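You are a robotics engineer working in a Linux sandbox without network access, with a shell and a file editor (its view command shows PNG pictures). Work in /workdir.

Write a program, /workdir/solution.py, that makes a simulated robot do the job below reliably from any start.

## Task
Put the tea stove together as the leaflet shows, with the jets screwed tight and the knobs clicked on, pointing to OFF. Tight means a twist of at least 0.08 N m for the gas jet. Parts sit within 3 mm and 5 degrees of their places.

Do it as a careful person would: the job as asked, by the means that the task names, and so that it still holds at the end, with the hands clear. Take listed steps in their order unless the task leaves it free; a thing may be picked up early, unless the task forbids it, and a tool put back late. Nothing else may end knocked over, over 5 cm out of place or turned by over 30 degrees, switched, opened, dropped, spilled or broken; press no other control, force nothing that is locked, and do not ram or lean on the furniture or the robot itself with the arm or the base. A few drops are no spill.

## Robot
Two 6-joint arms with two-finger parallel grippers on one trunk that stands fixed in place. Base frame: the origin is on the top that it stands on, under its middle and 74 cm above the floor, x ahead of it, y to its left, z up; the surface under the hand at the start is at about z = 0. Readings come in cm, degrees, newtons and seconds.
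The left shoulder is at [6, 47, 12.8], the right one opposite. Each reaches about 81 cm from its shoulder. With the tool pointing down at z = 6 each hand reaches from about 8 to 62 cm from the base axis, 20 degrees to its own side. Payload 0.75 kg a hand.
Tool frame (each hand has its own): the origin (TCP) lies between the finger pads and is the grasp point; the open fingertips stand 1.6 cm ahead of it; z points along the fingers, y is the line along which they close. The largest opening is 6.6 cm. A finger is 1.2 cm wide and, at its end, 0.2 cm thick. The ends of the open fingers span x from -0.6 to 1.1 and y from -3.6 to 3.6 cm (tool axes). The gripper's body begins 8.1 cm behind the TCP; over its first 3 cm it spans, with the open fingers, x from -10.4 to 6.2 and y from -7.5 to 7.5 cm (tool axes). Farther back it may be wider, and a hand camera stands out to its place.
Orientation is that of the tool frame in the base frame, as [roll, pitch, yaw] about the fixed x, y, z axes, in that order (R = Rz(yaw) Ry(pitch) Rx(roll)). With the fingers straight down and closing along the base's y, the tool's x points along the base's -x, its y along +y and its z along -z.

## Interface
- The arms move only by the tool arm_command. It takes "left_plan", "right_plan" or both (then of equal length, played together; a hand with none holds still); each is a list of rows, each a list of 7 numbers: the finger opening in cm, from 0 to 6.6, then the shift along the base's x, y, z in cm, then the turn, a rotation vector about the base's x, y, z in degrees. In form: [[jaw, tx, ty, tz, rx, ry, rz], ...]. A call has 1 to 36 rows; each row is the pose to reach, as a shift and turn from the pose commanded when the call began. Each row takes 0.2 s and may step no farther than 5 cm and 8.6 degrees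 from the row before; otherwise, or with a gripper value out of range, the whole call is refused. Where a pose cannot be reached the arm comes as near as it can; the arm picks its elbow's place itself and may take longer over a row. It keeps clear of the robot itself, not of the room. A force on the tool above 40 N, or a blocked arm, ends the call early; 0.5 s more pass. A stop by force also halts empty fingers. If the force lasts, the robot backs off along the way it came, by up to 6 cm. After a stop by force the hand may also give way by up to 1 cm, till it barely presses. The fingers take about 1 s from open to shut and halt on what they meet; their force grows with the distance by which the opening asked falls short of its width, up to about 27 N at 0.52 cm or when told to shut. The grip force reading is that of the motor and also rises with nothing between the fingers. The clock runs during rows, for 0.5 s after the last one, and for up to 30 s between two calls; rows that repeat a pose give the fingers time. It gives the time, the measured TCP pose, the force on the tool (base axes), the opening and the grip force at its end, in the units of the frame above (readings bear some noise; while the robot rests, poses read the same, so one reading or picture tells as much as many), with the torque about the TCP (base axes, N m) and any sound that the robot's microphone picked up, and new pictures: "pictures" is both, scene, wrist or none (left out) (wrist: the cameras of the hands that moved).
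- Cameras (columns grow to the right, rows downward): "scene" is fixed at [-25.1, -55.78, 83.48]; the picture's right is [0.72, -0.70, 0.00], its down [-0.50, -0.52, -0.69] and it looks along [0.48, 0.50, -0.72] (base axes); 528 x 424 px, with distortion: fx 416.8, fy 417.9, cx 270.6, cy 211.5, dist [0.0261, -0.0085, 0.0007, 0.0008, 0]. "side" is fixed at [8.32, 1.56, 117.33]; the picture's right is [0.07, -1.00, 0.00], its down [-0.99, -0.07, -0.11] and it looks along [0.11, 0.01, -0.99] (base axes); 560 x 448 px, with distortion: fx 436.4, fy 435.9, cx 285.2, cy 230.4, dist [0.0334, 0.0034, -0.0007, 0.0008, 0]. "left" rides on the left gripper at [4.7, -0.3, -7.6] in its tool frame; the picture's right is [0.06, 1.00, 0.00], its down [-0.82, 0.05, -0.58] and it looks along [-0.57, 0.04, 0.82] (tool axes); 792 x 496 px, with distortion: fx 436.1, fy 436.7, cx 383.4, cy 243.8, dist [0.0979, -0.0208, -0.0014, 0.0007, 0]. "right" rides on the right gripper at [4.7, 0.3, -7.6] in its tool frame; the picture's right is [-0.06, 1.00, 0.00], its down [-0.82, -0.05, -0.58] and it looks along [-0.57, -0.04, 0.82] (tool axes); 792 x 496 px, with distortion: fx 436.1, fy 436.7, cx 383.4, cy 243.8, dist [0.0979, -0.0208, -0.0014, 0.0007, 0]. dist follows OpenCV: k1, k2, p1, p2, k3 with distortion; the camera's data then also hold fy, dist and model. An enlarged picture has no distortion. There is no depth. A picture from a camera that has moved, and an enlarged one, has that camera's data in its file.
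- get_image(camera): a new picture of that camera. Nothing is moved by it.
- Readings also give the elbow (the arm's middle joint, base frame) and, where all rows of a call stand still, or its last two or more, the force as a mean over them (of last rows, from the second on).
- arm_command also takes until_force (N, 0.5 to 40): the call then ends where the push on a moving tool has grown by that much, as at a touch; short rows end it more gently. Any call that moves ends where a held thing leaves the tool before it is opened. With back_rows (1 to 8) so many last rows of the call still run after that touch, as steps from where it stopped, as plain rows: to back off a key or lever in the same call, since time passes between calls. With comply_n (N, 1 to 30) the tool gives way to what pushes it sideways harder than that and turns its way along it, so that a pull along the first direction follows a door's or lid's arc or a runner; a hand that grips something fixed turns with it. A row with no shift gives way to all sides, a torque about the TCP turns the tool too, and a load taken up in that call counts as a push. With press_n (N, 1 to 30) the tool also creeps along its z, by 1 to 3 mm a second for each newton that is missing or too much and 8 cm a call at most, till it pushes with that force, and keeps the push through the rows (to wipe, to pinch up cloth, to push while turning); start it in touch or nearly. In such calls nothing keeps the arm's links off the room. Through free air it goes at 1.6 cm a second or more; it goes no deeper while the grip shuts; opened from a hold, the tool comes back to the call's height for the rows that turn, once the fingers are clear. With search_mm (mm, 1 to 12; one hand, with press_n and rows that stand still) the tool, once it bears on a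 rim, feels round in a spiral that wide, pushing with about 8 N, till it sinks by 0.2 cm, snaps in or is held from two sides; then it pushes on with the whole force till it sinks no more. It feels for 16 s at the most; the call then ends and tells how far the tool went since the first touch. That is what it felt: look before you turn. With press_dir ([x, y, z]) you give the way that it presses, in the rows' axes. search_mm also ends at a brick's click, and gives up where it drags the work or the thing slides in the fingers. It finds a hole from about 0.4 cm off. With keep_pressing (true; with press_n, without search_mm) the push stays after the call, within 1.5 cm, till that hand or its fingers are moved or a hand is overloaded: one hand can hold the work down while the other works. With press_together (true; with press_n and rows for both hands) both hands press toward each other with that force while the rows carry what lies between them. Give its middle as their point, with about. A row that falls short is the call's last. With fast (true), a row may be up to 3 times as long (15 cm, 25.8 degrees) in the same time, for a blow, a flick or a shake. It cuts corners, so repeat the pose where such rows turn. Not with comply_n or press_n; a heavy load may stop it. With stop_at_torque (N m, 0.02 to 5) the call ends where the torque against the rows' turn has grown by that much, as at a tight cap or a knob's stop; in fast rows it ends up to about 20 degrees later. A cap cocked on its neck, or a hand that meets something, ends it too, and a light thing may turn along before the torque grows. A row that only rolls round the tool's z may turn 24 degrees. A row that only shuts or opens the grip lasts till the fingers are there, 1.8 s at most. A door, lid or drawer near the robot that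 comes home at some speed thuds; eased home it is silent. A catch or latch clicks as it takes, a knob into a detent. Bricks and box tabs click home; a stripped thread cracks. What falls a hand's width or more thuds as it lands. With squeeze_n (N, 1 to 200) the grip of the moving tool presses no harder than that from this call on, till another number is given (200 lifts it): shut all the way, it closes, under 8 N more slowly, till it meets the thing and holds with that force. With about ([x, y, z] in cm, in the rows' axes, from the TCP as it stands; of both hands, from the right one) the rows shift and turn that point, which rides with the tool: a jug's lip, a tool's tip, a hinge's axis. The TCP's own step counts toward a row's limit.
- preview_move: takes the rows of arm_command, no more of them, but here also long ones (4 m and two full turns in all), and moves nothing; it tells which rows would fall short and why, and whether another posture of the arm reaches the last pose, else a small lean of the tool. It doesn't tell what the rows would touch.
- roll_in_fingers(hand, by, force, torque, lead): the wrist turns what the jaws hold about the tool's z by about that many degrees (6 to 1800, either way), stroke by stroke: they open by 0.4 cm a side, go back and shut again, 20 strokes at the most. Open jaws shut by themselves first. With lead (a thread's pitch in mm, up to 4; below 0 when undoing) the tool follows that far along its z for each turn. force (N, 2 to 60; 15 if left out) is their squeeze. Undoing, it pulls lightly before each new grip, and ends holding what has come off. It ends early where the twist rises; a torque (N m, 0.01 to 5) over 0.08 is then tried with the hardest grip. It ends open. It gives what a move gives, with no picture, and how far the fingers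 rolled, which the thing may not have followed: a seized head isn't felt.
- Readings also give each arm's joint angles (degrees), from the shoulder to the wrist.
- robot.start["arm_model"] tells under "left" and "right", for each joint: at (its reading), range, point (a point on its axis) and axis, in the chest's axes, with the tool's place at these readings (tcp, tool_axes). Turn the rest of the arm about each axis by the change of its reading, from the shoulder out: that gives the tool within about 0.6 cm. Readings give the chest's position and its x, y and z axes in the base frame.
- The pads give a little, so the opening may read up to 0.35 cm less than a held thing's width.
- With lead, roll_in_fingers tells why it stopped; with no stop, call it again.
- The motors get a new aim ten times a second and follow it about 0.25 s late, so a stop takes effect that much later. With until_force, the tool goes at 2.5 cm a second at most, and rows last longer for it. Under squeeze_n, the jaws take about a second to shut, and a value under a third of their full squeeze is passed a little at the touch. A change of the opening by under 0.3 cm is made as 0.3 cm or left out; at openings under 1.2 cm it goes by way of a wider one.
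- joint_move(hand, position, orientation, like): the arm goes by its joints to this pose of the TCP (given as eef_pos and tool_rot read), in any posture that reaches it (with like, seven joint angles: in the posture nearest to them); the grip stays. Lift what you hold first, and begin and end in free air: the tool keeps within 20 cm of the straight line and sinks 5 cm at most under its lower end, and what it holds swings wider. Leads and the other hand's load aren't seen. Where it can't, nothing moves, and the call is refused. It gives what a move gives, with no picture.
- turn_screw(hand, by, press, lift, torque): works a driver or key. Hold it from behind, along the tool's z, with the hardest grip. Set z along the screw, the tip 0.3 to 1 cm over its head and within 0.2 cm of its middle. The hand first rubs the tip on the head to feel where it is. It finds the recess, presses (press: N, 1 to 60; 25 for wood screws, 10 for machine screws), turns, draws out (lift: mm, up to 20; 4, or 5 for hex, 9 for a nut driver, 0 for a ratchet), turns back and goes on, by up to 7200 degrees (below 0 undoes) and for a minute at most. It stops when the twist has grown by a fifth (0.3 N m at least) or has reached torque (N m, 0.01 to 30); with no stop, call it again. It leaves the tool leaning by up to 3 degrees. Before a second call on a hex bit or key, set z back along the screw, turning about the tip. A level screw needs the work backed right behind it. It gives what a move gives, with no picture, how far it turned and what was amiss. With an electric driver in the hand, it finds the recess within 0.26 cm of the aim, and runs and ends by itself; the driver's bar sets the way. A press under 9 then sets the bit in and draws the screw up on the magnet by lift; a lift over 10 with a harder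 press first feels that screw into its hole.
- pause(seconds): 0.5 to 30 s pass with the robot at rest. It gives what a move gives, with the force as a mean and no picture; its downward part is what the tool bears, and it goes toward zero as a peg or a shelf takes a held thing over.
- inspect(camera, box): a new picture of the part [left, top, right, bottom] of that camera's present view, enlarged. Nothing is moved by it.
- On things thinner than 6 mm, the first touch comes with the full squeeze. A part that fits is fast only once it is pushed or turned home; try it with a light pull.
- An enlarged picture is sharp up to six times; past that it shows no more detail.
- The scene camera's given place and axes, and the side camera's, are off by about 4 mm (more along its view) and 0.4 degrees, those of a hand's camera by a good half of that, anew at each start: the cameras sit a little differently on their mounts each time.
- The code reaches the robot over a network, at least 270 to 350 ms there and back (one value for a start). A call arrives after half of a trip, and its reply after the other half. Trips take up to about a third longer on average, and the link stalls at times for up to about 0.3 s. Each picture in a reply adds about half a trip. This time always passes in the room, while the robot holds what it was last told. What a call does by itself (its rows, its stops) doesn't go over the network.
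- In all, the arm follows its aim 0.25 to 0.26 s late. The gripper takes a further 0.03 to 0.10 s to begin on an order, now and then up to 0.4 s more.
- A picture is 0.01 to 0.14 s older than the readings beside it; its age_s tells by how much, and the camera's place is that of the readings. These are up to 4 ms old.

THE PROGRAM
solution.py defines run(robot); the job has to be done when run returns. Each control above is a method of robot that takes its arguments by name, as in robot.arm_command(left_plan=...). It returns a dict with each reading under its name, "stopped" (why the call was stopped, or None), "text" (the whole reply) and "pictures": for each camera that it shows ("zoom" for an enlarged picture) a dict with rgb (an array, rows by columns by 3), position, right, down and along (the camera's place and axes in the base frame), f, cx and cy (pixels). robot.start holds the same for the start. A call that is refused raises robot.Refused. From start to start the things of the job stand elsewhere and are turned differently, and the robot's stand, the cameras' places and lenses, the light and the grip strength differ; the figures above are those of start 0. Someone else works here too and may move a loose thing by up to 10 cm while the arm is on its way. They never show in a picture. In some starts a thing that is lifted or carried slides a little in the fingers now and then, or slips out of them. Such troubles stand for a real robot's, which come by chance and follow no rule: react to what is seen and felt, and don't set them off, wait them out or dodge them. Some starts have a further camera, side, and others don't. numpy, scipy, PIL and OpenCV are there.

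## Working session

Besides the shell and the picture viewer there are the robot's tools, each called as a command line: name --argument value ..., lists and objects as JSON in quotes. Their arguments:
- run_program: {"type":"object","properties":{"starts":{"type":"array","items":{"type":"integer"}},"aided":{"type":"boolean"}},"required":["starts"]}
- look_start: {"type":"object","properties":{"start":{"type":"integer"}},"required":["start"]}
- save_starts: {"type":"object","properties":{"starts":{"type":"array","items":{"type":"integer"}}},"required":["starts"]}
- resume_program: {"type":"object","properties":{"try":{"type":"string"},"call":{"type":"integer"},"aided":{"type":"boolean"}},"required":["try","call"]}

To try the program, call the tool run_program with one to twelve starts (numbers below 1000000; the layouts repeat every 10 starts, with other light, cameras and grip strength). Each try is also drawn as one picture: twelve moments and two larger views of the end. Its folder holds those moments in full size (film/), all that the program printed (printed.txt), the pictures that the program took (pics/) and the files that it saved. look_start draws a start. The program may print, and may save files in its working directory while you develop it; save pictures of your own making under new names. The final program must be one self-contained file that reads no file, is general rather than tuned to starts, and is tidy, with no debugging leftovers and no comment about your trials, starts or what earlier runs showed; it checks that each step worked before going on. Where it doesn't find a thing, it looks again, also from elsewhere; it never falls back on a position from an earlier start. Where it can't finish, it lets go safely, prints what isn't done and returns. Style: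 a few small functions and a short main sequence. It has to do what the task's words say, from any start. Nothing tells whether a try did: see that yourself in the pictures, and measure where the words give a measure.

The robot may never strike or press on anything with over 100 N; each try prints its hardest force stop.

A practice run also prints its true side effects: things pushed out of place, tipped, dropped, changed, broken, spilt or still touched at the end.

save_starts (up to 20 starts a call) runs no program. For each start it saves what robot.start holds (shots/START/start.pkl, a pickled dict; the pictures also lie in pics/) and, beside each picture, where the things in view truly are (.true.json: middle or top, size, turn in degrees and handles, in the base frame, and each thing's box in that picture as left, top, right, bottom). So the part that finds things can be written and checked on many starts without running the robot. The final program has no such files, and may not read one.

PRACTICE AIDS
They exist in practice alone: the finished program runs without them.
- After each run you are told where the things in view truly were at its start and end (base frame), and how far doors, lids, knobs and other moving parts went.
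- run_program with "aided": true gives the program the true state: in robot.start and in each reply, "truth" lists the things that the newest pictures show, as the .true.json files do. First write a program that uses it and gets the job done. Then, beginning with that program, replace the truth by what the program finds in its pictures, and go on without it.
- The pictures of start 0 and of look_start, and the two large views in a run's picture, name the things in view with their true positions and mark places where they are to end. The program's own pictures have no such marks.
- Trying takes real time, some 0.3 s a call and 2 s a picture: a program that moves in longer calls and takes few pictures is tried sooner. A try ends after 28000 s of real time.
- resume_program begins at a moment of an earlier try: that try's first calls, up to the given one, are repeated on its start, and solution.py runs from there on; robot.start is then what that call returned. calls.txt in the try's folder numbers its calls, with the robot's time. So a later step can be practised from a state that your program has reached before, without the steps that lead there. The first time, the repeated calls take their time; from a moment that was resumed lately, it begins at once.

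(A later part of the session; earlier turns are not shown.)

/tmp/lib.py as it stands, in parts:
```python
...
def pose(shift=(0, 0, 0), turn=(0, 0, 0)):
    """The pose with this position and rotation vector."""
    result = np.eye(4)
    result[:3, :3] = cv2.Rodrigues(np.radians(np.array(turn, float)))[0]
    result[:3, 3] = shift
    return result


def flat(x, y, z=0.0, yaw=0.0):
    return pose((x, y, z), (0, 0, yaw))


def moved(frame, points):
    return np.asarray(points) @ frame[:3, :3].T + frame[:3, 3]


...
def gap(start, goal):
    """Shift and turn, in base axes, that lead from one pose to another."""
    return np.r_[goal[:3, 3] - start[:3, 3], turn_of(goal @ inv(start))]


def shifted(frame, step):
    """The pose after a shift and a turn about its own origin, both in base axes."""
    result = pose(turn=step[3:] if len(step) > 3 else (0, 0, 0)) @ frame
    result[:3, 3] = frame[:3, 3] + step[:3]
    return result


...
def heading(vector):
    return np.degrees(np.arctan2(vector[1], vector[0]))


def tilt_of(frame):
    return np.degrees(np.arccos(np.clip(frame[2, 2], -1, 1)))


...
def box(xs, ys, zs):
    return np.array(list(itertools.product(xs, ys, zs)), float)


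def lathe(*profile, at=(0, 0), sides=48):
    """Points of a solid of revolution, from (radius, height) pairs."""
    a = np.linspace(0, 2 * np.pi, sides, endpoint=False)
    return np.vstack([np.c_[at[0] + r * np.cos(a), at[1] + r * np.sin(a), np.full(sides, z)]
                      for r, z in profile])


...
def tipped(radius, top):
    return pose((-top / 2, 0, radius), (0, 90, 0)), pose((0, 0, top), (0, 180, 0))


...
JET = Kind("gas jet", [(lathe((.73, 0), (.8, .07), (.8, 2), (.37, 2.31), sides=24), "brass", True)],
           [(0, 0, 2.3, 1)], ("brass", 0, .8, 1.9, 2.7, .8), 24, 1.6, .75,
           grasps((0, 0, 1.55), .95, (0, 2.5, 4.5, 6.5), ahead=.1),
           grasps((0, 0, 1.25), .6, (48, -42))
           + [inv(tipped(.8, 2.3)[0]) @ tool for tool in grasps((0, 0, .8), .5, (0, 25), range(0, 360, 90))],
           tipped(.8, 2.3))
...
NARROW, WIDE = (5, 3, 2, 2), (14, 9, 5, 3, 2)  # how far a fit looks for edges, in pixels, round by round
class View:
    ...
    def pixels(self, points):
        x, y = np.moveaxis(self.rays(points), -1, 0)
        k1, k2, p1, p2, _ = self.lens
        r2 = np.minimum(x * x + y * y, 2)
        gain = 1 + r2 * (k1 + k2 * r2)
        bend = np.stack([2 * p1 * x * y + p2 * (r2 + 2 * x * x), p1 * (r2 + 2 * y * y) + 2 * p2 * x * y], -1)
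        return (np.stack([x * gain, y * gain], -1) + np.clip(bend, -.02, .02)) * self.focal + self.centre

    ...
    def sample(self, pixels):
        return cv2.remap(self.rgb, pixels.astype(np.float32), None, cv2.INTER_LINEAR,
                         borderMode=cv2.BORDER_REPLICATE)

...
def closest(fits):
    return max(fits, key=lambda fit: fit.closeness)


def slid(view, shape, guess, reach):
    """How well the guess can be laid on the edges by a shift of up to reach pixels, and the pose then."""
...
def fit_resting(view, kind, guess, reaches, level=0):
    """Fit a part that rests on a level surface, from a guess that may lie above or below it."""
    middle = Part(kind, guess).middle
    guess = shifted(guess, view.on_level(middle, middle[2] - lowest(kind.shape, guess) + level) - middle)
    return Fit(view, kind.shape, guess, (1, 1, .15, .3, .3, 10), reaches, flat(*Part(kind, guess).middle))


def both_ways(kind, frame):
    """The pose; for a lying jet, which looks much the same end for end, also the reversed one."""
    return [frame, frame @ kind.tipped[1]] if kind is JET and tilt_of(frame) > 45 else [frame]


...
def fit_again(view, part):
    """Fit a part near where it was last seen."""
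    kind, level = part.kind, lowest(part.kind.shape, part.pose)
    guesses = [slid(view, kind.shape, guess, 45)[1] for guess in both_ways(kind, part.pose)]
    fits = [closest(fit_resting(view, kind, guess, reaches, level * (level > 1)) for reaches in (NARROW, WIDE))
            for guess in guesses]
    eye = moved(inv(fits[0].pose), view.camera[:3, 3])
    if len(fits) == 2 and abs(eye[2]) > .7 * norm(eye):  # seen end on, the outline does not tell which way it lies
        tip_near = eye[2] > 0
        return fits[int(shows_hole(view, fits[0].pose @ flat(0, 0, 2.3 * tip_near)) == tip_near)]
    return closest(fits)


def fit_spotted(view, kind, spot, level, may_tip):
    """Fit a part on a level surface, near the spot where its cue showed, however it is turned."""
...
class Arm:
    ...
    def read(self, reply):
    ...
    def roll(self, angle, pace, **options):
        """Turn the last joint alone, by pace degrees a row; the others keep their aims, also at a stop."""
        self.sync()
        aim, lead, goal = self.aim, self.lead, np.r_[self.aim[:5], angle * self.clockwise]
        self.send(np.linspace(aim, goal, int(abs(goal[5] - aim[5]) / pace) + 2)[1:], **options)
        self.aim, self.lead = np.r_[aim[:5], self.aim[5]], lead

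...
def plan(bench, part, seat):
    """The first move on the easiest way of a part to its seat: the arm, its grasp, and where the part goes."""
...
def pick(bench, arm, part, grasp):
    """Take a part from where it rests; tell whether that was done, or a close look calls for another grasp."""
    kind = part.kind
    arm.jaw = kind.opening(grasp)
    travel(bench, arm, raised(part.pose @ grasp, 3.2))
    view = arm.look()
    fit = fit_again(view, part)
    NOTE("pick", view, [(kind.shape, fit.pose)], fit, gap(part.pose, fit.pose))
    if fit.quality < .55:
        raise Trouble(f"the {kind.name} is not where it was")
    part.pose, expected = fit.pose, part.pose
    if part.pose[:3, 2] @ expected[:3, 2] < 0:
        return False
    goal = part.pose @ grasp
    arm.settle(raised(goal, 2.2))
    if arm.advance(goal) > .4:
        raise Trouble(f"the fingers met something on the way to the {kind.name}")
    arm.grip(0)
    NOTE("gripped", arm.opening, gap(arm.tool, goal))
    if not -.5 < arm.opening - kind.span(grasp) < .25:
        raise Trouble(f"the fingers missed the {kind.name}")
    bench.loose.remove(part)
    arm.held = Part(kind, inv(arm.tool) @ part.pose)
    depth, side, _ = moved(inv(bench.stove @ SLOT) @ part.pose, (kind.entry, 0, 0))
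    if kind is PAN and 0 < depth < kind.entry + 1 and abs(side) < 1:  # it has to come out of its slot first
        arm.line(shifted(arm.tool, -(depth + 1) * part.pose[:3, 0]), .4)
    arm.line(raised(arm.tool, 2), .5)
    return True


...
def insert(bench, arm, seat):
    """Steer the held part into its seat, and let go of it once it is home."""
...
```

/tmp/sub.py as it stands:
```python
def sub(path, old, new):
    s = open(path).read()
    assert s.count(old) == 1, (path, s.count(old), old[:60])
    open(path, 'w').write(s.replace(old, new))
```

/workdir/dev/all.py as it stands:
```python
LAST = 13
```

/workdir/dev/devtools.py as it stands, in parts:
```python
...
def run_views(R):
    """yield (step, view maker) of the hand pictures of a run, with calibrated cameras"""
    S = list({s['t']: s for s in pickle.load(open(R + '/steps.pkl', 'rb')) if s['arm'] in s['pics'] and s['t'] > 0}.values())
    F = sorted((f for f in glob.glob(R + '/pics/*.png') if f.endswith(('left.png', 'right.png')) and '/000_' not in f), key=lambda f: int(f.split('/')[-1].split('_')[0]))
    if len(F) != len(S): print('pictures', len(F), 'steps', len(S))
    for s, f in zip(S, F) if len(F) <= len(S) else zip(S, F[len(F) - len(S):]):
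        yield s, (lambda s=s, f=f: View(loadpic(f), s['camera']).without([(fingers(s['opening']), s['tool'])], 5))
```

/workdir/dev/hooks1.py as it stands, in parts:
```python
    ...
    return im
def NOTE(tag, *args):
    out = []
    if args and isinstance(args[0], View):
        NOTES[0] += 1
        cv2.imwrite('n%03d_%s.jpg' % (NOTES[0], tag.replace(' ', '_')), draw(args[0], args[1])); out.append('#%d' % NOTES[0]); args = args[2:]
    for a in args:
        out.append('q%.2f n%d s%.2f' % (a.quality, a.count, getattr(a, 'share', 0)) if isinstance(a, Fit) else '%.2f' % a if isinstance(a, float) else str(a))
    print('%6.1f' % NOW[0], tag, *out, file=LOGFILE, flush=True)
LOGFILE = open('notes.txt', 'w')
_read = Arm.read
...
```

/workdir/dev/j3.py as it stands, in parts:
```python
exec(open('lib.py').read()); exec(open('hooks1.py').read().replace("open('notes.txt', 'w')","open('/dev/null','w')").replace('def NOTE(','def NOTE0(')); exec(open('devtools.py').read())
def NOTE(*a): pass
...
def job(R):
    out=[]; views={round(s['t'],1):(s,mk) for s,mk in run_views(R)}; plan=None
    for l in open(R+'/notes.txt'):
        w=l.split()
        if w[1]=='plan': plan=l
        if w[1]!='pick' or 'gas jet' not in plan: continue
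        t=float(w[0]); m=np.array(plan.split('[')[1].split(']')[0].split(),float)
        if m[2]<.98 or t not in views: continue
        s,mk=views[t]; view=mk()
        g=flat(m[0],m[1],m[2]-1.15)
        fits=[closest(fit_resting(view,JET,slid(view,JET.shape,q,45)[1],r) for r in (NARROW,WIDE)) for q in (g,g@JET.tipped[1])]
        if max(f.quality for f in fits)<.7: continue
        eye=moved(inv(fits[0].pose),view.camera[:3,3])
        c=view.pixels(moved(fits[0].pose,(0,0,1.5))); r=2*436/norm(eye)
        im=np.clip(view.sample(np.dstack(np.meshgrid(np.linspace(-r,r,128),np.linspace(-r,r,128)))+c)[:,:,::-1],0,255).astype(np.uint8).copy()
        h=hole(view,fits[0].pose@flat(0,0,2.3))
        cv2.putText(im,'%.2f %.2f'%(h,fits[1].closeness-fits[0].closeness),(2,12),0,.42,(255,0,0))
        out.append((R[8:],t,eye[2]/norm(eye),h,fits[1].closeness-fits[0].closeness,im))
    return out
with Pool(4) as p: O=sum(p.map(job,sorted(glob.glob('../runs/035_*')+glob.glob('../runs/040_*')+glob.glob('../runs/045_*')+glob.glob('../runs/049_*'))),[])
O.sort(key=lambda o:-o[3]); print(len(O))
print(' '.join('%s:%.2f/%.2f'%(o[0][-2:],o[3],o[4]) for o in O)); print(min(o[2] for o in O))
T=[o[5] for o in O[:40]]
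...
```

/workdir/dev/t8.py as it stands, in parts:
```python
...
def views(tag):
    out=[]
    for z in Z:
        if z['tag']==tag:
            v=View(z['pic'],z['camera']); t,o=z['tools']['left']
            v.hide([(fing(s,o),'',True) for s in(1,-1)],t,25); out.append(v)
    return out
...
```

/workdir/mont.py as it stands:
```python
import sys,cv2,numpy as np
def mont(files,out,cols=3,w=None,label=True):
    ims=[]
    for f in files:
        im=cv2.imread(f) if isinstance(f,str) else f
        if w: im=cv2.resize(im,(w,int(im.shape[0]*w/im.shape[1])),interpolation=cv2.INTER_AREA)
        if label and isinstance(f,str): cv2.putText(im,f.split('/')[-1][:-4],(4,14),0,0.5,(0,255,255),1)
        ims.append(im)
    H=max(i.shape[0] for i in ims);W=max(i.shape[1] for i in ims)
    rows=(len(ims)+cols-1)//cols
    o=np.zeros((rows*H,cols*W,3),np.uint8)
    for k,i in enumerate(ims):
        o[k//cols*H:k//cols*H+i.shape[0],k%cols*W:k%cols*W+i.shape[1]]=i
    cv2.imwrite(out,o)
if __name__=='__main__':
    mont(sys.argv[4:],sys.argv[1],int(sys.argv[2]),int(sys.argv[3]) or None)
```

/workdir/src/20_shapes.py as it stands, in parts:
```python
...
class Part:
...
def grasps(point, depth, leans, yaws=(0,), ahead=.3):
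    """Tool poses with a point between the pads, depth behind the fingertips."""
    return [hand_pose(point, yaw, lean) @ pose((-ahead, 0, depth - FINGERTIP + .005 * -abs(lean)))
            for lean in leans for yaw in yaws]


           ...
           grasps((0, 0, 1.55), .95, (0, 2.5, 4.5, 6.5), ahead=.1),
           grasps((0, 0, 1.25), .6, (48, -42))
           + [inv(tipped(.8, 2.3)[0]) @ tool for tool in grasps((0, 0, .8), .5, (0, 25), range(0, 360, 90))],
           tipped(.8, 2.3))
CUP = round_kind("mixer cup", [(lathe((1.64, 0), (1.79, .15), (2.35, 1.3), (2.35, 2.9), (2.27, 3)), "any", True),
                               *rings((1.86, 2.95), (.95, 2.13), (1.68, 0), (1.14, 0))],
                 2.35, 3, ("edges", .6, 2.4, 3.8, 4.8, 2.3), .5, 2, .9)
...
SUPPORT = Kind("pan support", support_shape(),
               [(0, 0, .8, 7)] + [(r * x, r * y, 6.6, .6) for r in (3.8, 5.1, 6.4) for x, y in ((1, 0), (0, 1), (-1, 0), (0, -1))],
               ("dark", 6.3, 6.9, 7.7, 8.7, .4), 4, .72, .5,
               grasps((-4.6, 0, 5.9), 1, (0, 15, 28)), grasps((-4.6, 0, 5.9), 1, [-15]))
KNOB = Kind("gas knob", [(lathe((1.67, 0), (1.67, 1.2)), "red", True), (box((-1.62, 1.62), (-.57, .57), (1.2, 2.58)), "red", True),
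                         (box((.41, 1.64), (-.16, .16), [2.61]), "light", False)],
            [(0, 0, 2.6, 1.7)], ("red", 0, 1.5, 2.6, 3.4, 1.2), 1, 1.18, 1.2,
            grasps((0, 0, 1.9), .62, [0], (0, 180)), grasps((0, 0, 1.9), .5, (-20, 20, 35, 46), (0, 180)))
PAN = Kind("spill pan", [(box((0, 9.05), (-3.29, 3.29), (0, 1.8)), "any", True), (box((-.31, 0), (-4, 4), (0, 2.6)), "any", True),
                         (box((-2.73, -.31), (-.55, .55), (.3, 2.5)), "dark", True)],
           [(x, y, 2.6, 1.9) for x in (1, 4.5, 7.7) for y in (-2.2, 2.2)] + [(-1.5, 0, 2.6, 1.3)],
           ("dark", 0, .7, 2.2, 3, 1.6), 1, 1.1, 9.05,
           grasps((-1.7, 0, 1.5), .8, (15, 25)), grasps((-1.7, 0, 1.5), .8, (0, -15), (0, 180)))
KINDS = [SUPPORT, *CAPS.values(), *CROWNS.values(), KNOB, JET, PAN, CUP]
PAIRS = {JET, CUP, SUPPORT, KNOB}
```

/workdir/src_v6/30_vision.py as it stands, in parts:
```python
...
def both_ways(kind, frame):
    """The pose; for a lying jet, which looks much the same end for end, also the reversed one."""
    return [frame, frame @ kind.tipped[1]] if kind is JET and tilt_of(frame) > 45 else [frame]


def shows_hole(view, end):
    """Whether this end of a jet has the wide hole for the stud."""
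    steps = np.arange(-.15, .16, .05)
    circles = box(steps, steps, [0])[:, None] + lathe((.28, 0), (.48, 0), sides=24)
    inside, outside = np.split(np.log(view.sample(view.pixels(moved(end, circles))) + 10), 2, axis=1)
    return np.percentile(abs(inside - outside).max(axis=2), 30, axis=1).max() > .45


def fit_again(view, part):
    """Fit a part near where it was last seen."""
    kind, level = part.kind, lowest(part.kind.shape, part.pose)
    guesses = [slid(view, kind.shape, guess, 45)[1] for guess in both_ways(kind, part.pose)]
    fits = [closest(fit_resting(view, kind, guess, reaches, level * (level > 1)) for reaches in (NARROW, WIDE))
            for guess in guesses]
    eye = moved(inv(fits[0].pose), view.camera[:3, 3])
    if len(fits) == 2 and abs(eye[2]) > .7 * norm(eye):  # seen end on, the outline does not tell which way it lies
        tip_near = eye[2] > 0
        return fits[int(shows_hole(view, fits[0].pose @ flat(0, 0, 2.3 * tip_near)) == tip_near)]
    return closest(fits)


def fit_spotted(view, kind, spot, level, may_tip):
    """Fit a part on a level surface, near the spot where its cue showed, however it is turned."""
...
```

View /tmp/m.png

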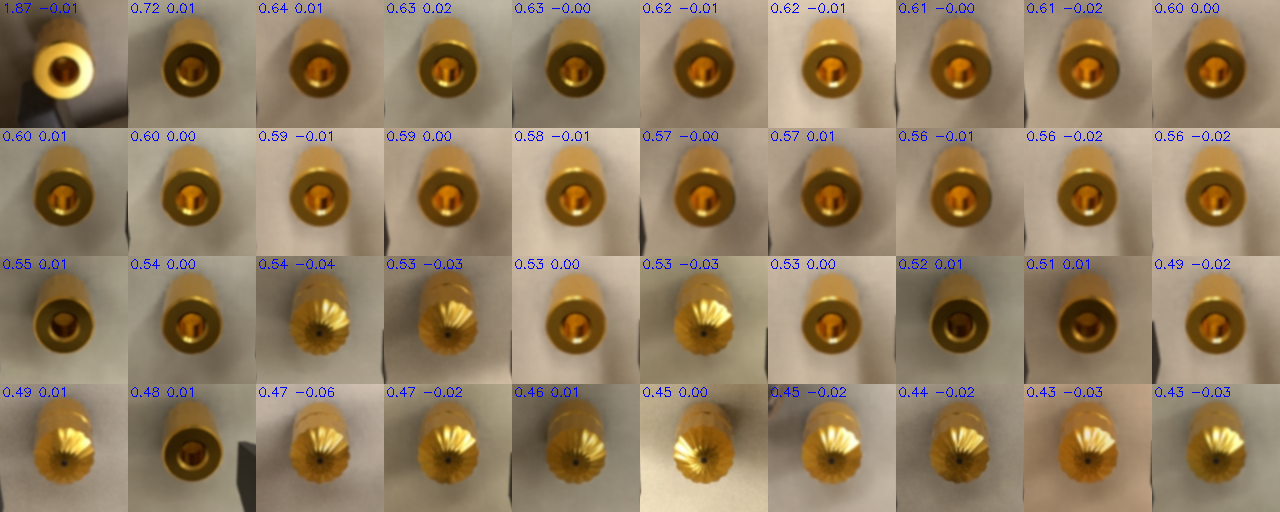

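```bash
cd /workdir/dev; cat > j4.py <<'EOF'
exec(open('lib.py').read()); exec(open('hooks1.py').read().replace("open('notes.txt', 'w')","open('/dev/null','w')").replace('def NOTE(','def NOTE0(')); exec(open('devtools.py').read())
def NOTE(*a): pass
from multiprocessing import Pool
import os
def job(R):
    out=[]; views={round(s['t'],1):(s,mk) for s,mk in run_views(R)}; plan=None
    for l in open(R+'/notes.txt'):
        w=l.split()
        if w[1]=='plan': plan=l
        if w[1]!='pick' or 'gas jet' not in plan: continue
        t=float(w[0]); m=np.array(plan.split('[')[1].split(']')[0].split(),float)
        if t not in views: continue
        s,mk=views[t]; view=mk()
        fit=fit_spotted(view,JET,m,0,True)
        if fit.quality<.75: continue
        fits=[closest(fit_resting(view,JET,q,r) for r in (NARROW,WIDE)) for q in (fit.pose,fit.pose@JET.tipped[1])]
        eye=moved(inv(fits[0].pose),view.camera[:3,3])
        if abs(eye[2])<.55*norm(eye): continue
        end=fits[0].pose@flat(0,0,2.3*(eye[2]>0))
        g=np.dstack([*np.meshgrid(np.linspace(-1.2,1.2,121),np.linspace(-1.2,1.2,121)),np.zeros((121,121))])
        out.append((R[8:],t,abs(eye[2])/norm(eye),tilt_of(end)%180,view.sample(view.pixels(moved(end,g))),norm(eye)))
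    return out
with Pool(4) as p: O=sum(p.map(job,sorted(glob.glob('../runs/03[45]_*')+glob.glob('../runs/040_*')+glob.glob('../runs/045_*')+glob.glob('../runs/049_*'))),[])
pickle.dump(O,open('/tmp/ends.pkl','wb')); print(len(O))
EOF
python3 j4.py; cat > j5.py <<'EOF'
exec(open('lib.py').read()); import pickle
O=pickle.load(open('/tmp/ends.pkl','rb'))
def score(im):
    steps = np.arange(-.15, .16, .05); radii=np.arange(.25,.61,.05)
    pts = box(steps, steps, [0])[:, None] + lathe(*((r,0) for r in radii))
    v=np.log(cv2.remap(im,np.float32(pts[...,:2]*50+60),None,cv2.INTER_LINEAR)+10).reshape(len(pts),len(radii),48,3)
    across=abs(np.diff(v,axis=1)).mean(axis=(1,2,3)); around=abs(v-np.roll(v,1,axis=2)).mean(axis=(1,2,3))
    return (across/around).max(), (across/around).min(), across.mean()/around.mean()
S=np.array([score(o[4]) for o in O]); k=np.argsort(S[:,2])
print(' '.join('%.2f'%s for s in S[k,2]))
j=np.searchsorted(S[k,2],1.15); sel=k[max(0,j-30):][:60]; T=[]
for i in sel:
    im=np.clip(O[i][4][:,:,::-1],0,255).astype(np.uint8).copy(); cv2.putText(im,'%.2f %.2f'%(S[i,2],S[i,0]),(2,12),0,.42,(255,0,0)); cv2.putText(im,'c%.2f'%(O[i][2]),(2,116),0,.42,(255,0,0)); T.append(im)
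while len(T)%12: T.append(0*T[0])
cv2.imwrite('/tmp/m.png',np.vstack([np.hstack(T[i:i+12]) for i in range(0,len(T),12)]))
EOF
python3 j5.py
```

```text
224
0.47 0.48 0.48 0.53 0.57 0.58 0.58 0.59 0.62 0.62 0.63 0.63 0.64 0.64 0.64 0.65 0.65 0.66 0.67 0.67 0.67 0.69 0.69 0.69 0.69 0.70 0.71 0.71 0.71 0.71 0.71 0.71 0.71 0.72 0.72 0.72 0.72 0.72 0.73 0.74 0.74 0.74 0.74 0.74 0.74 0.74 0.74 0.75 0.75 0.75 0.75 0.75 0.76 0.76 0.76 0.76 0.77 0.77 0.77 0.77 0.77 0.78 0.78 0.78 0.78 0.78 0.78 0.78 0.78 0.78 0.79 0.79 0.79 0.79 0.79 0.79 0.79 0.79 0.80 0.80 0.80 0.80 0.80 0.80 0.80 0.81 0.81 0.81 0.81 0.81 0.81 0.81 0.81 0.82 0.82 0.82 0.82 0.82 0.82 0.82 0.83 0.83 0.83 0.83 0.83 0.84 0.84 0.84 0.84 0.84 0.84 0.84 0.84 0.84 0.84 0.84 0.84 0.85 0.85 0.85 0.85 0.85 0.85 0.85 0.85 0.85 0.85 0.86 0.86 0.86 0.86 0.86 0.86 0.86 0.87 0.87 0.87 0.87 0.87 0.88 0.88 0.88 0.88 0.88 0.89 0.89 0.89 0.89 0.89 0.90 0.90 0.90 0.90 0.90 0.90 0.90 0.91 0.91 0.92 0.92 0.92 0.92 0.92 0.92 0.93 0.93 0.93 0.94 0.94 0.94 0.95 0.96 0.96 0.96 0.96 0.96 0.97 0.97 0.97 0.98 0.98 0.99 0.99 1.00 1.00 1.02 1.02 1.02 1.02 1.04 1.04 1.07 1.12 1.54 1.66 1.84 1.96 2.01 2.02 2.04 2.06 2.06 2.08 2.09 2.09 2.11 2.12 2.13 2.14 2.14 2.14 2.15 2.18 2.18 2.19 2.21 2.21 2.23 2.24 2.25 2.25 2.34 2.35 2.39
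```

View /tmp/m.png

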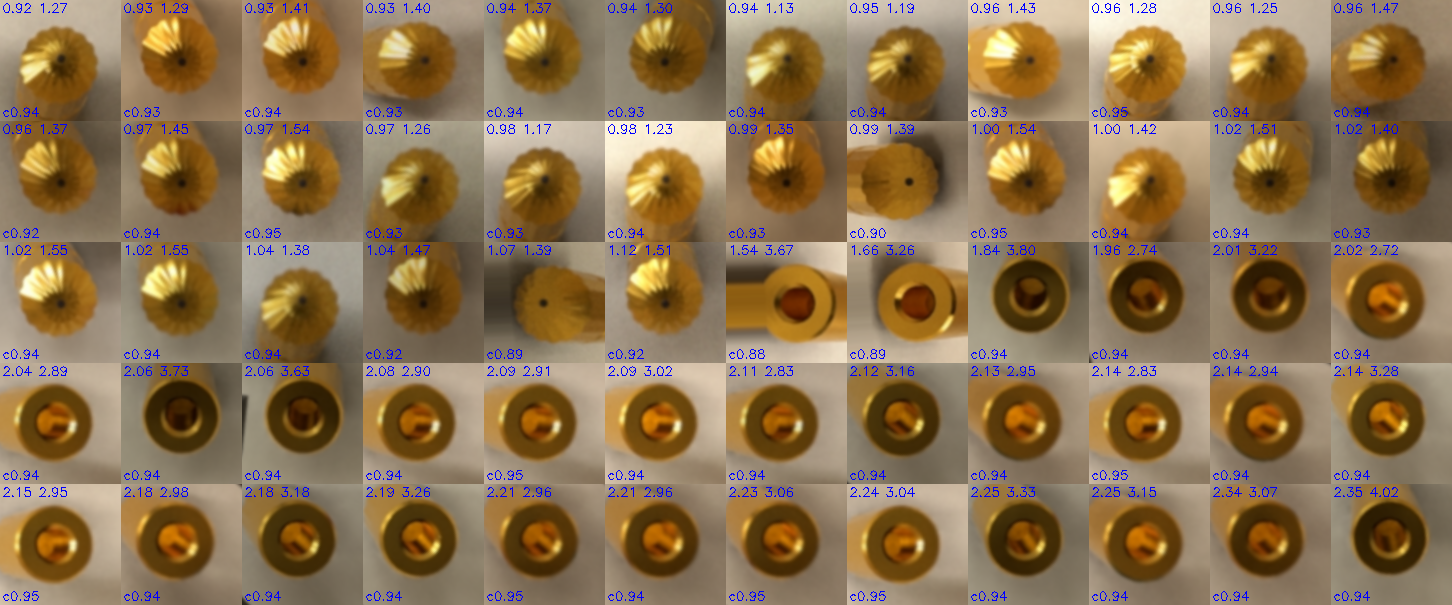

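```bash
cd /workdir; cat >> dev/j5.py <<'EOF'
m=np.sort(S[:,0]); print(m[m<2.1][-5:], m[m>2.1][:5])
EOF
(cd dev; python3 j5.py | tail -1); cat > /tmp/e.py <<'EOF'
import sys; sys.path.insert(0,'/tmp')
from sub import sub
sub('src/30_vision.py','''    """The pose; for a lying jet, which looks much the same end for end, also the reversed one."""
    return [frame, frame @ kind.tipped[1]] if kind is JET and tilt_of(frame) > 45 else [frame]''','''    """The pose; for a jet, which looks much the same end for end, also the reversed one."""
    return [frame, frame @ kind.tipped[1]] if kind is JET else [frame]''')
sub('src/30_vision.py','''    """Whether this end of a jet has the wide hole for the stud."""
    steps = np.arange(-.15, .16, .05)
    circles = box(steps, steps, [0])[:, None] + lathe((.28, 0), (.48, 0), sides=24)
    inside, outside = np.split(np.log(view.sample(view.pixels(moved(end, circles))) + 10), 2, axis=1)
    return np.percentile(abs(inside - outside).max(axis=2), 30, axis=1).max() > .45
''','''    """Whether this end of a jet shows the rings of its hole, rather than the flutes of its tip."""
    steps = np.arange(-.15, .16, .05)
    circles = box(steps, steps, [0])[:, None] + lathe(*((r, 0) for r in np.linspace(.25, .6, 8)))
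    shades = np.log(view.sample(view.pixels(moved(end, circles))) + 10).reshape(len(circles), 8, -1, 3)
    outwards, around = (abs(np.diff(shades, axis=axis)).mean(axis=(1, 2, 3)) for axis in (1, 2))
    return (outwards > 2.05 * around).any()
''')
sub('src/30_vision.py','does not tell which way it lies','does not tell which end it is')
sub('src/20_shapes.py','''           grasps((0, 0, 1.25), .6, (48, -42))
           + [inv''','''           [inv(rest) @ tool for rest in (np.eye(4), tipped(.8, 2.3)[1]) for tool in grasps((0, 0, 1.25), .6, (48, -42))]
           + [inv''')
EOF
python3 /tmp/e.py; sed -n '/STATE 12$/,$p' runs/049_start67/notes.txt | grep -v -E " (stove|reply) " | cut -c1-200 | head -32; grep -n "" runs/049_start63/calls.txt | sed -n '343,362p' | cut -d: -f2 | tr '\n' ';'
```

```text
[1.5357673 1.5380557 1.5480616 1.5503691 1.5684355] [2.7211878 2.7446766 2.8304043 2.833782  2.8928945]
1708.5 STATE 12
1717.1 seen #129 0.6s spill pan 22.6,-7.7,1.1 t0 q0.73
1717.1 plan spill pan right [22.61 -7.65  1.11] [ 62.53  45.62   2.16 130.86  -0.09  14.99  -0.01] [ 13. -12.   0.]
1728.6 pick #130 q0.57 n72 s0.35 [-0.23  0.09  0.38 -0.05  0.08  0.18]
1739.6   adv [ 0.02 -0.02  0.2  -0.67  0.36  0.14] 1.83:3 1.41:4 1.05:4 0.67:4 0.39:4 0.20:4 0.08:4 0.07:2 -0.20:2
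1741.4 gripped 0.00 [ 0.22  0.13  0.36 -0.37  0.33  0.11]
1741.4 RETRY the fingers missed the spill pan
1759.9 seen #131 1.2s 
1759.9 again #132 q0.73 n115 s0.88 [-0.31 -0.76 -0.35  0.04  0.01 -2.48]
1759.9 plan spill pan right [22.04 -8.2   1.15] [ 62.71  44.74   2.18 128.39  -0.09  14.89  -0.01] [ 13. -12.   0.]
1774.5 pick #133 q0.57 n72 s0.35 [-0.49  0.11  0.14  0.04 -0.01  0.47]
1790.2   adv [-0.06 -0.1  -0.26 -0.78  0.6   0.19] 1.80:5 1.43:5 1.04:4 0.67:3 0.56:4 0.45:7 0.42:4 0.40:6 0.41:6 0.39:6 0.36:11 0.25:14 0.26:2
1792.1 gripped 0.00 [-0.12 -0.15 -0.27 -1.01  0.75  0.24]
1792.1 RETRY the fingers missed the spill pan
1807.4 seen #134 1.3s 
1807.4 again #135 q0.64 n129 s1.00 [ 0.32  0.49 -0.24 -0.08 -0.01  3.59]
1815.2 seen #136 1.0s 
1815.2 again #137 q0.49 n78 s1.00 [ 0.46  1.   -0.09  0.01 -0.06  5.3 ]
1831.5 seen #138 1.1s 
1842.7 seen #139 1.0s 
1850.5 seen #140 1.0s 
1857.8 seen #141 1.0s 
1865.9 seen #142 1.1s 
1875.0 seen #143 1.0s 
1882.4 seen #144 1.2s 
1890.0 seen #145 1.1s 
1898.0 seen #146 1.1s 
1905.6 seen #147 1.1s spill pan 19.5,-8.3,1.4 t0 q0.80
1912.5 seen #148 1.1s spill pan 19.5,-8.2,1.5 t0 q0.91
1928.5 seen #149 1.0s 
1935.6 seen #150 1.0s 
1942.7 seen #151 1.0s 
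343 642.2 s arm_command;344 643.2 s arm_command;345 644.3 s arm_command;346 645.3 s arm_command;347 646.3 s arm_command;348 648.0 s arm_command;349 649.8 s arm_command;350 652.0 s arm_command;351 653.7 s arm_command;352 655.7 s arm_command;353 657.5 s arm_command;354 659.6 s arm_command;355 664.9 s arm_command;356 667.0 s arm_command;357 668.0 s joint_move;358 669.1 s arm_command;359 670.3 s arm_command;360 677.1 s arm_command;361 679.0 s arm_command;362 680.0 s joint_move;
```

```bash
cd /workdir; R=runs/049_start67; python3 mont.py /tmp/m.png 2 700 $R/n129_seen.jpg $R/n130_pick.jpg $R/n132_again.jpg $R/n135_again.jpg $R/n148_seen.jpg $R/n137_again.jpg; grep -n "spill pan" $R/notes.txt | head -5 | cut -c1-200
```

```text
11: 223.4 seen #10 1.6s gas knob 22.8,6.6,1.3 t0 q0.88; gas jet 16.1,1.6,0.8 t90 q1.00; spill pan 20.4,-8.3,1.3 t0 q0.76
12: 231.6 seen #11 1.6s gas knob 22.9,6.6,1.2 t0 q0.90; gas jet 25.7,12.9,0.8 t90 q0.87; spill pan 20.4,-8.0,1.5 t0 q0.90
260:1717.1 seen #129 0.6s spill pan 22.6,-7.7,1.1 t0 q0.73
261:1717.1 plan spill pan right [22.61 -7.65  1.11] [ 62.53  45.62   2.16 130.86  -0.09  14.99  -0.01] [ 13. -12.   0.]
265:1741.4 RETRY the fingers missed the spill pan
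```

View /tmp/m.png

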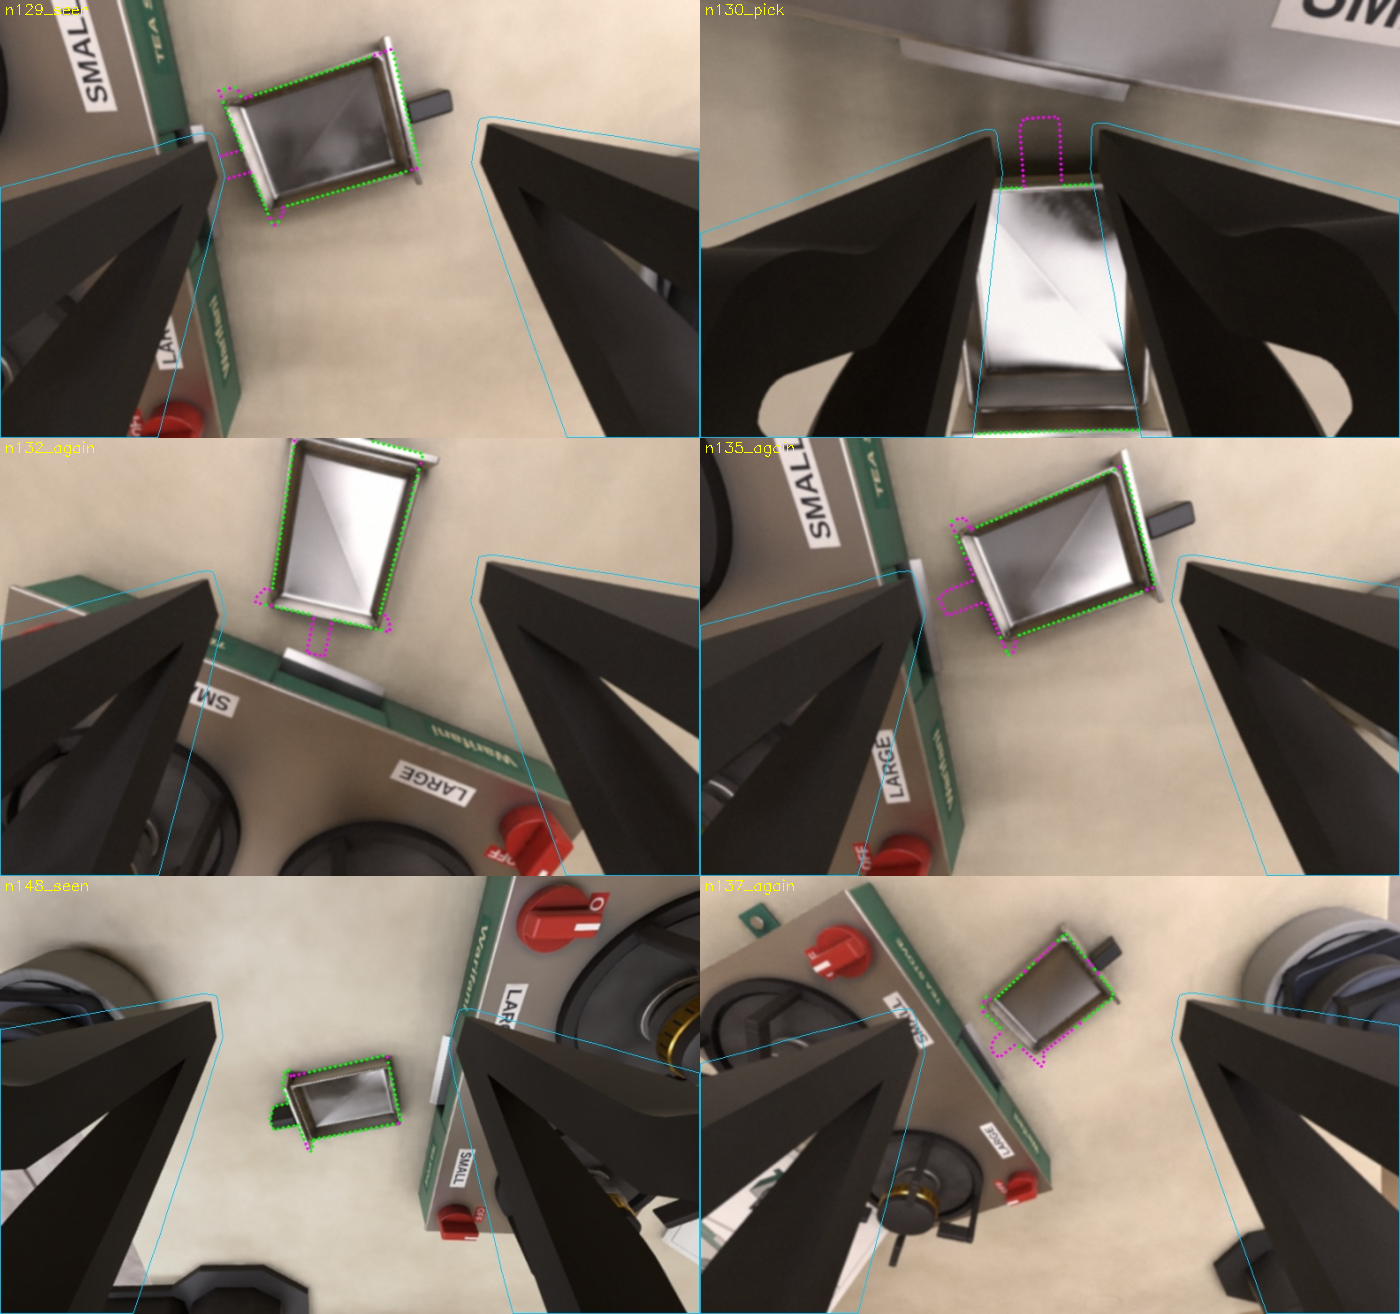

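```bash
cd /workdir; cat > /tmp/e.py <<'EOF'
import sys; sys.path.insert(0,'/tmp')
from sub import sub
sub('src/30_vision.py','''    """The pose; for a jet, which looks much the same end for end, also the reversed one."""
    return [frame, frame @ kind.tipped[1]] if kind is JET else [frame]''','''    """The pose; for a part that looks much the same end for end, also the reversed one."""
    return [frame, frame @ REVERSED[kind]] if kind in REVERSED else [frame]''')
sub('src/30_vision.py','if len(fits) == 2 and abs(eye[2])','if kind is JET and abs(eye[2])')
sub('src/20_shapes.py','PAIRS = {JET, CUP, SUPPORT, KNOB}\n','PAIRS = {JET, CUP, SUPPORT, KNOB}\nREVERSED = {JET: JET.tipped[1], KNOB: flat(0, 0, 0, 180), PAN: flat(8.7, 0, 0, 180)}\n')
sub('src/70_skills.py','if part.pose[:3, 2] @ expected[:3, 2] < 0:','if norm(gap(expected, part.pose)[3:]) > 90:')
EOF
python3 /tmp/e.py; ./build.sh dev/hooks1.py dev/all.py; cd dev; cat > j6.py <<'EOF'
exec(open('lib.py').read()); exec(open('hooks1.py').read().replace("open('notes.txt', 'w')","open('/dev/null','w')").replace('def NOTE(','def NOTE0(')); exec(open('devtools.py').read())
def NOTE(*a): pass
from multiprocessing import Pool
def job(R):
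    out=[]; views={round(s['t'],1):(s,mk) for s,mk in run_views(R)}; plan=None
    for l in open(R+'/notes.txt'):
        w=l.split()
        if w[1]=='plan': plan=l
        if w[1]!='pick' or not ('spill pan' in plan or 'knob' in plan): continue
        kind=PAN if 'spill' in plan else KNOB
        t=float(w[0]); m=np.array(plan.split('[')[1].split(']')[0].split(),float)
        if t not in views or float(w[3][1:])<.4: continue
        s,mk=views[t]; view=mk(); tool=s['tool']
        yaw=heading(tool[:2,1])-90
        if kind is PAN:
            d=m-moved(tool,(0,0,3)); yaw+=180*(d[:2]@flat(0,0,0,yaw)[:2,0]<0)
        g=flat(0,0,0,yaw); g=shifted(g,m-Part(kind,g).middle)
        fits=[closest(fit_resting(view,kind,slid(view,kind.shape,q,45)[1],r) for r in (NARROW,WIDE)) for q in both_ways(kind,g)]
        out.append((kind.name,R[-2:],fits[0].closeness,fits[1].closeness,fits[0].count,fits[1].count))
    return out
with Pool(4) as p: O=sum(p.map(job,sorted(glob.glob('../runs/035_*')+glob.glob('../runs/040_*')+glob.glob('../runs/045_*')+glob.glob('../runs/049_*'))),[])
print('pan',' '.join('%s:%.2f/%.2f(%d/%d)'%o[1:] for o in sorted((o for o in O if 'pan' in o[0]),key=lambda o:o[2]-o[3])[:22]))
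print('knob',' '.join('%s:%.2f/%.2f'%o[1:4] for o in sorted((o for o in O if 'knob' in o[0]),key=lambda o:abs(o[2]-o[3]))[:12]))
EOF
python3 j6.py
```

```text
pan 67:0.53/0.92(70/43) 67:0.55/0.93(75/44) 58:0.64/0.79(125/85) 48:0.65/0.77(128/86) 38:0.69/0.80(130/87) 68:0.71/0.78(132/90) 66:0.58/0.45(105/82) 56:0.62/0.37(96/62) 66:0.66/0.39(67/49) 60:0.72/0.44(67/45) 36:0.71/0.42(69/47) 40:0.79/0.49(79/70) 50:0.76/0.45(74/71) 51:0.79/0.49(87/58) 61:0.85/0.52(114/80) 56:0.71/0.36(69/48) 64:0.86/0.44(105/90) 67:0.87/0.42(110/82) 45:0.91/0.45(104/79) 44:0.89/0.43(106/81) 58:0.89/0.42(95/83) 59:0.79/0.30(74/82)
knob 33:0.73/0.85 54:0.72/0.85 53:0.70/0.84 45:0.65/0.79 44:0.71/0.84 35:0.70/0.84 67:0.70/0.84 68:0.71/0.85 60:0.68/0.82 64:0.72/0.86 37:0.72/0.86 38:0.72/0.87
```

```bash
cd /workdir; cat > /tmp/e.py <<'EOF'
import sys; sys.path.insert(0,'/tmp')
from sub import sub
sub('src/30_vision.py','''== tip_near)]
    return closest(fits)
''','''== tip_near)]
    if kind is PAN and fits[1].closeness < fits[0].closeness + .25:  # the fingers may hide one end of it
        return fits[0]
    return closest(fits)
''')
EOF
python3 /tmp/e.py; ./build.sh dev/hooks1.py dev/l4.py; cat dev/l4.py; ./states.sh 049_start67 | tail -2
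```

```text
LAST = 4
state 12 t=1708.5 call 979
state 13 t=2097.8 call 1202
```

resume_program --try "049_start63" --call 321

```text
start 63: the program ran to its end; ended at 1244 s after 392 calls; force stops 0; side effects: none; picture: runs/050_start63/film.png
truly, at the start (base frame, cm): pan support middle [45.4, 23.5, 3.3], turned 144.0 degrees; mixer cup middle [34.3, 39.3, 1.5], turned -64.0 degrees; large flame crown middle [17.4, -29.8, 1.0], turned 76.0 degrees; large burner cap middle [23.6, 6.2, 0.9], turned 91.0 degrees; pan support middle [52.8, -35.9, 3.3], turned -175.0 degrees; mixer cup middle [32.8, -31.8, 1.5], turned -91.0 degrees; small flame crown middle [21.5, 31.3, 1.0], turned 81.0 degrees; small burner cap middle [24.0, -46.1, 0.9], turned -157.0 degrees; spill pan middle [17.2, -9.6, 1.3], turned 93.0 degrees; gas jet middle [19.4, 18.0, 0.8], turned 147.0 degrees; gas knob middle [59.6, 2.8, 1.3], turned 53.0 degrees; gas jet middle [27.1, -14.2, 0.8], turned 94.0 degrees; gas knob middle [20.2, -19.8, 1.3], turned 19.0 degrees; leaflet middle [74.8, -14.0, 13.3], turned -85.0 degrees
truly, at the end (base frame, cm): pan support middle [45.4, 23.5, 3.3], turned 144.0 degrees; mixer cup middle [41.9, 3.5, 7.0], turned -105.0 degrees; large flame crown middle [17.4, -29.8, 1.0], turned 76.0 degrees; large burner cap middle [23.6, 6.2, 0.9], turned 91.0 degrees; pan support middle [52.8, -35.9, 3.3], turned -175.0 degrees; small flame crown middle [21.5, 31.3, 1.0], turned 81.0 degrees; small burner cap middle [24.0, -46.1, 0.9], turned -157.0 degrees; spill pan middle [12.4, -7.2, 1.3], turned 92.0 degrees; gas jet middle [41.9, 3.5, 6.7], turned -164.0 degrees; gas knob middle [59.6, 2.8, 1.3], turned 53.0 degrees; gas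 jet middle [41.9, -13.5, 6.7], turned 111.0 degrees; gas knob middle [20.2, -19.8, 1.3], turned 19.0 degrees
state (0, 0.0, '/workdir/runs/049_start63/state_600.3.pkl')
Trying again, as the right arm stopped: stopped in row 4 (right hand): the held thing left the tool; the commanded pose is now the measured one.
Trying again, as the gas jet is not where it was.
ALL DONE []
real 585s, cpu 18s, sim 1244s, calls 394
```

```bash
cd /workdir; grep -v -E " (stove|reply|held) |twist|stroke|shut" runs/050_start63/notes.txt | cut -c1-200 | head -40
```

```text
 600.3 STATE 1
 620.4 seen #1 1.0s gas jet 26.8,-14.1,0.7 t90 q1.00
 620.4 plan gas jet right [ 26.81 -14.14   0.67] [ 58.55  38.57   1.74 126.4    0.01  15.     0.  ] [ 14.15 -20.     0.8 ]
 634.3 pick #2 q0.88 n42 s1.00 [ 0.01  0.01  0.01 -0.04 -0.    0.03]
 651.4   adv [-0.04  0.06 -0.   -0.16  0.23  0.37] 1.77:4 1.42:6 1.01:4 0.67:5 0.31:3 0.36:2 0.35:-4 0.23:-4 0.21:4 0.16:1 0.00:1
 653.2 gripped 2.24 [-0.05 -0.06 -0.05 -0.15  0.64  0.07]
 675.6 seen #3 1.4s gas jet 25.8,-8.0,0.8 t90 q0.83
 675.6 plan gas jet right [25.84 -8.04  0.77] [63.55 43.8   1.95 82.36  0.   -0.   -0.  ] [ 32.19 -43.19   0.8 ]
 688.1 pick #4 q0.73 n44 s1.00 [  -2.14    0.88   -0.02  -83.29 -159.57    0.01]
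 688.1 plan gas jet right [25.73 -8.22  0.75] [63.59 43.52  1.93 95.38 -0.01 -0.01  0.  ] [ 14.15 -20.     0.8 ]
 695.8 pick #5 q0.77 n44 s1.00 [ 0.01 -0.09  0.07  0.    0.01  3.98]
 707.4   adv [-0.07 -0.04 -0.02 -0.44  0.05  0.16] 2.18:3 1.53:5 1.18:0 0.80:3 0.69:4 0.58:4 0.27:2 0.02:3
 709.3 gripped 1.43 [-0.07 -0.03  0.01 -0.44  0.05  0.16]
 737.1   adv [-0.01  0.07  0.06 -0.    0.3  -0.28] 1.04:5 0.72:4 0.57:4 0.48:5 0.34:5 0.19:4 0.02:5 -0.06:10 -0.06:1
 737.1 set down -0.06
 740.8 plan gas jet right [ 13.01 -20.07   0.74] [ 78.04  27.62   1.51 102.23   0.    42.3    0.  ] [ 13. -20.   0.]
 757.0 pick #7 q0.78 n41 s1.00 [-0.06  0.12  0.08  0.    0.02  0.5 ]
 766.6   adv [ 0.01 -0.01  0.03 -0.27 -0.14 -0.11] 1.85:5 1.40:4 1.04:4 0.71:5 0.44:5 0.31:4 0.17:4 -0.03:5
 768.2 gripped 1.43 [-0.06 -0.    0.11 -0.4  -0.01  0.15]
 799.4   adv [ 0.07 -0.15 -0.03 -0.2  -0.69 -0.77] 1.22:2 0.92:4 0.73:4 0.43:1 0.27:3 0.15:3 0.03:9 0.03:3
 799.4 set down 0.03
 803.1 plan gas jet right [ 12.91 -19.84   1.18] [75.97 28.19  2.31 14.8  -0.69 -0.2   0.  ] seat
 816.1 pick #9 q0.27 n37 s1.00 [ 0.17 -0.55 -0.04  0.01 -0.   -0.1 ]
 816.1 RETRY the gas jet is not where it was
 830.8 seen #10 2.0s gas jet 13.5,-19.9,0.7 t90 q0.75
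 830.8 plan gas jet right [ 13.5  -19.87   0.75] [ 74.19  28.3    1.93 -72.6    0.01  -0.01  -0.  ] [ 32.19 -43.19   0.8 ]
 841.1 pick #11 q0.84 n44 s1.00 [-0.02  0.01 -0.18  0.   -0.    0.34]
 851.7   adv [-0.12 -0.06  0.04 -0.33  0.19  0.45] 1.79:5 1.29:5 0.82:5 0.68:5 0.43:5 0.30:4 0.15:4 -0.04:6
 853.6 gripped 1.43 [-0.11 -0.06  0.07 -0.43  0.2   0.45]
 877.5   adv [-0.56 -0.06  0.19 -0.27  2.39 -0.19] 1.01:4 0.85:5 0.56:5 0.40:5 0.25:4 0.10:5 -0.07:5 -0.20:5 -0.20:11 -0.19:1
 877.5 set down -0.19
 881.1 plan gas jet right [ 33.61 -43.94   0.6 ] [  4.65  28.43   1.41 -49.44  -1.8   40.49  -0.67] [ 37. -44.   0.]
 888.2 pick #13 q0.95 n42 s1.00 [-0.12  0.11 -0.08 -0.   -0.01  0.19]
 900.9   adv [-0.05 -0.01 -0.16 -0.45 -0.18  0.82] 1.72:4 1.24:5 0.87:4 0.57:5 0.36:4 0.23:3 0.17:5 0.16:10 0.15:13 0.16:4
 902.5 gripped 1.43 [-0.05  0.02 -0.16 -0.58 -0.17  0.28]
 932.4   adv [-0.15  0.14  0.04 -0.07  0.23  0.02] 1.01:3 0.75:4 0.52:2 0.32:3 0.17:3 0.10:4 -0.00:2 -0.04:7 -0.04:5
 932.4 set down -0.04
 936.0 plan gas jet right [ 37.15 -44.14   1.11] [ 5.4  31.3   2.24 -5.42 -0.07 -0.23  0.  ] seat
 949.7 pick #15 q0.95 n37 s1.00 [ 0.11 -0.18 -0.16  0.   -0.05 -1.  ]
 958.2   adv [ 0.03  0.02 -0.02  0.22  0.32 -0.22] 1.86:6 1.48:4 0.96:5 0.61:4 0.40:5 0.25:5 0.02:4
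```

```bash
cd /workdir; python3 - <<'EOF'
import pickle,glob,collections,numpy as np
want=collections.Counter({'pan support':2,'mixer cup':2,'large flame crown':1,'small flame crown':1,'large burner cap':1,'small burner cap':1,'spill pan':1,'gas jet':2,'gas knob':2})
for R in sorted(glob.glob('runs/040_*')+glob.glob('runs/045_*')+glob.glob('runs/049_*')):
    f=sorted(glob.glob(R+'/state_*.pkl'),key=lambda f:float(f.split('_')[-1][:-4]))[0]
    D=pickle.load(open(f,'rb')); have=collections.Counter(n for n,p,q in D['loose'])
    if want!=have: print(R[5:],'missing',dict(want-have),'extra',[(n,p[:3,3].round().tolist(),round(q,2)) for n,p,q in D['loose'] if n in have-want])
D=pickle.load(open('runs/049_start63/state_600.3.pkl','rb'))
print([(n,p[:3,3].round(1).tolist(),round(q,2), round(np.degrees(np.arctan2(p[1,0],p[0,0])))) for n,p,q in D['loose'] if 'spill' in n])
EOF
ls runs/050_start63/film | head -20
```

```text
040_start41 missing {'large flame crown': 1} extra []
040_start43 missing {'mixer cup': 1} extra [('small burner cap', [24.0, -46.0, -0.0], np.float64(1.0)), ('small burner cap', [33.0, -31.0, 0.0], np.float64(0.79))]
040_start44 missing {'pan support': 1, 'large flame crown': 1} extra [('small burner cap', [19.0, -17.0, -0.0], np.float64(1.0)), ('small burner cap', [12.0, 21.0, -0.0], np.float64(0.85))]
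040_start45 missing {'large flame crown': 1} extra []
040_start46 missing {'gas knob': 1} extra []
040_start49 missing {} extra [('mixer cup', [29.0, 39.0, -0.0], np.float64(1.0)), ('small burner cap', [-4.0, -9.0, 0.0], np.float64(0.63)), ('mixer cup', [18.0, -28.0, 0.0], np.float64(0.67)), ('mixer cup', [52.0, -17.0, 0.0], np.float64(0.91)), ('small burner cap', [31.0, -30.0, -0.0], np.float64(1.0))]
045_start54 missing {'pan support': 1} extra []
049_start61 missing {'large flame crown': 1} extra []
049_start62 missing {'spill pan': 1, 'gas knob': 1} extra []
049_start64 missing {'pan support': 1} extra []
049_start66 missing {'gas knob': 1} extra []
[('spill pan', [20.1, -9.6, -0.1], np.float64(0.91), -177)]
00_0s.png
01_44s.png
02_86s.png
03_143s.png
04_206s.png
05_292s.png
06_411s.png
07_571s.png
08_747s.png
09_918s.png
10_1075s.png
11_1244s.png
```

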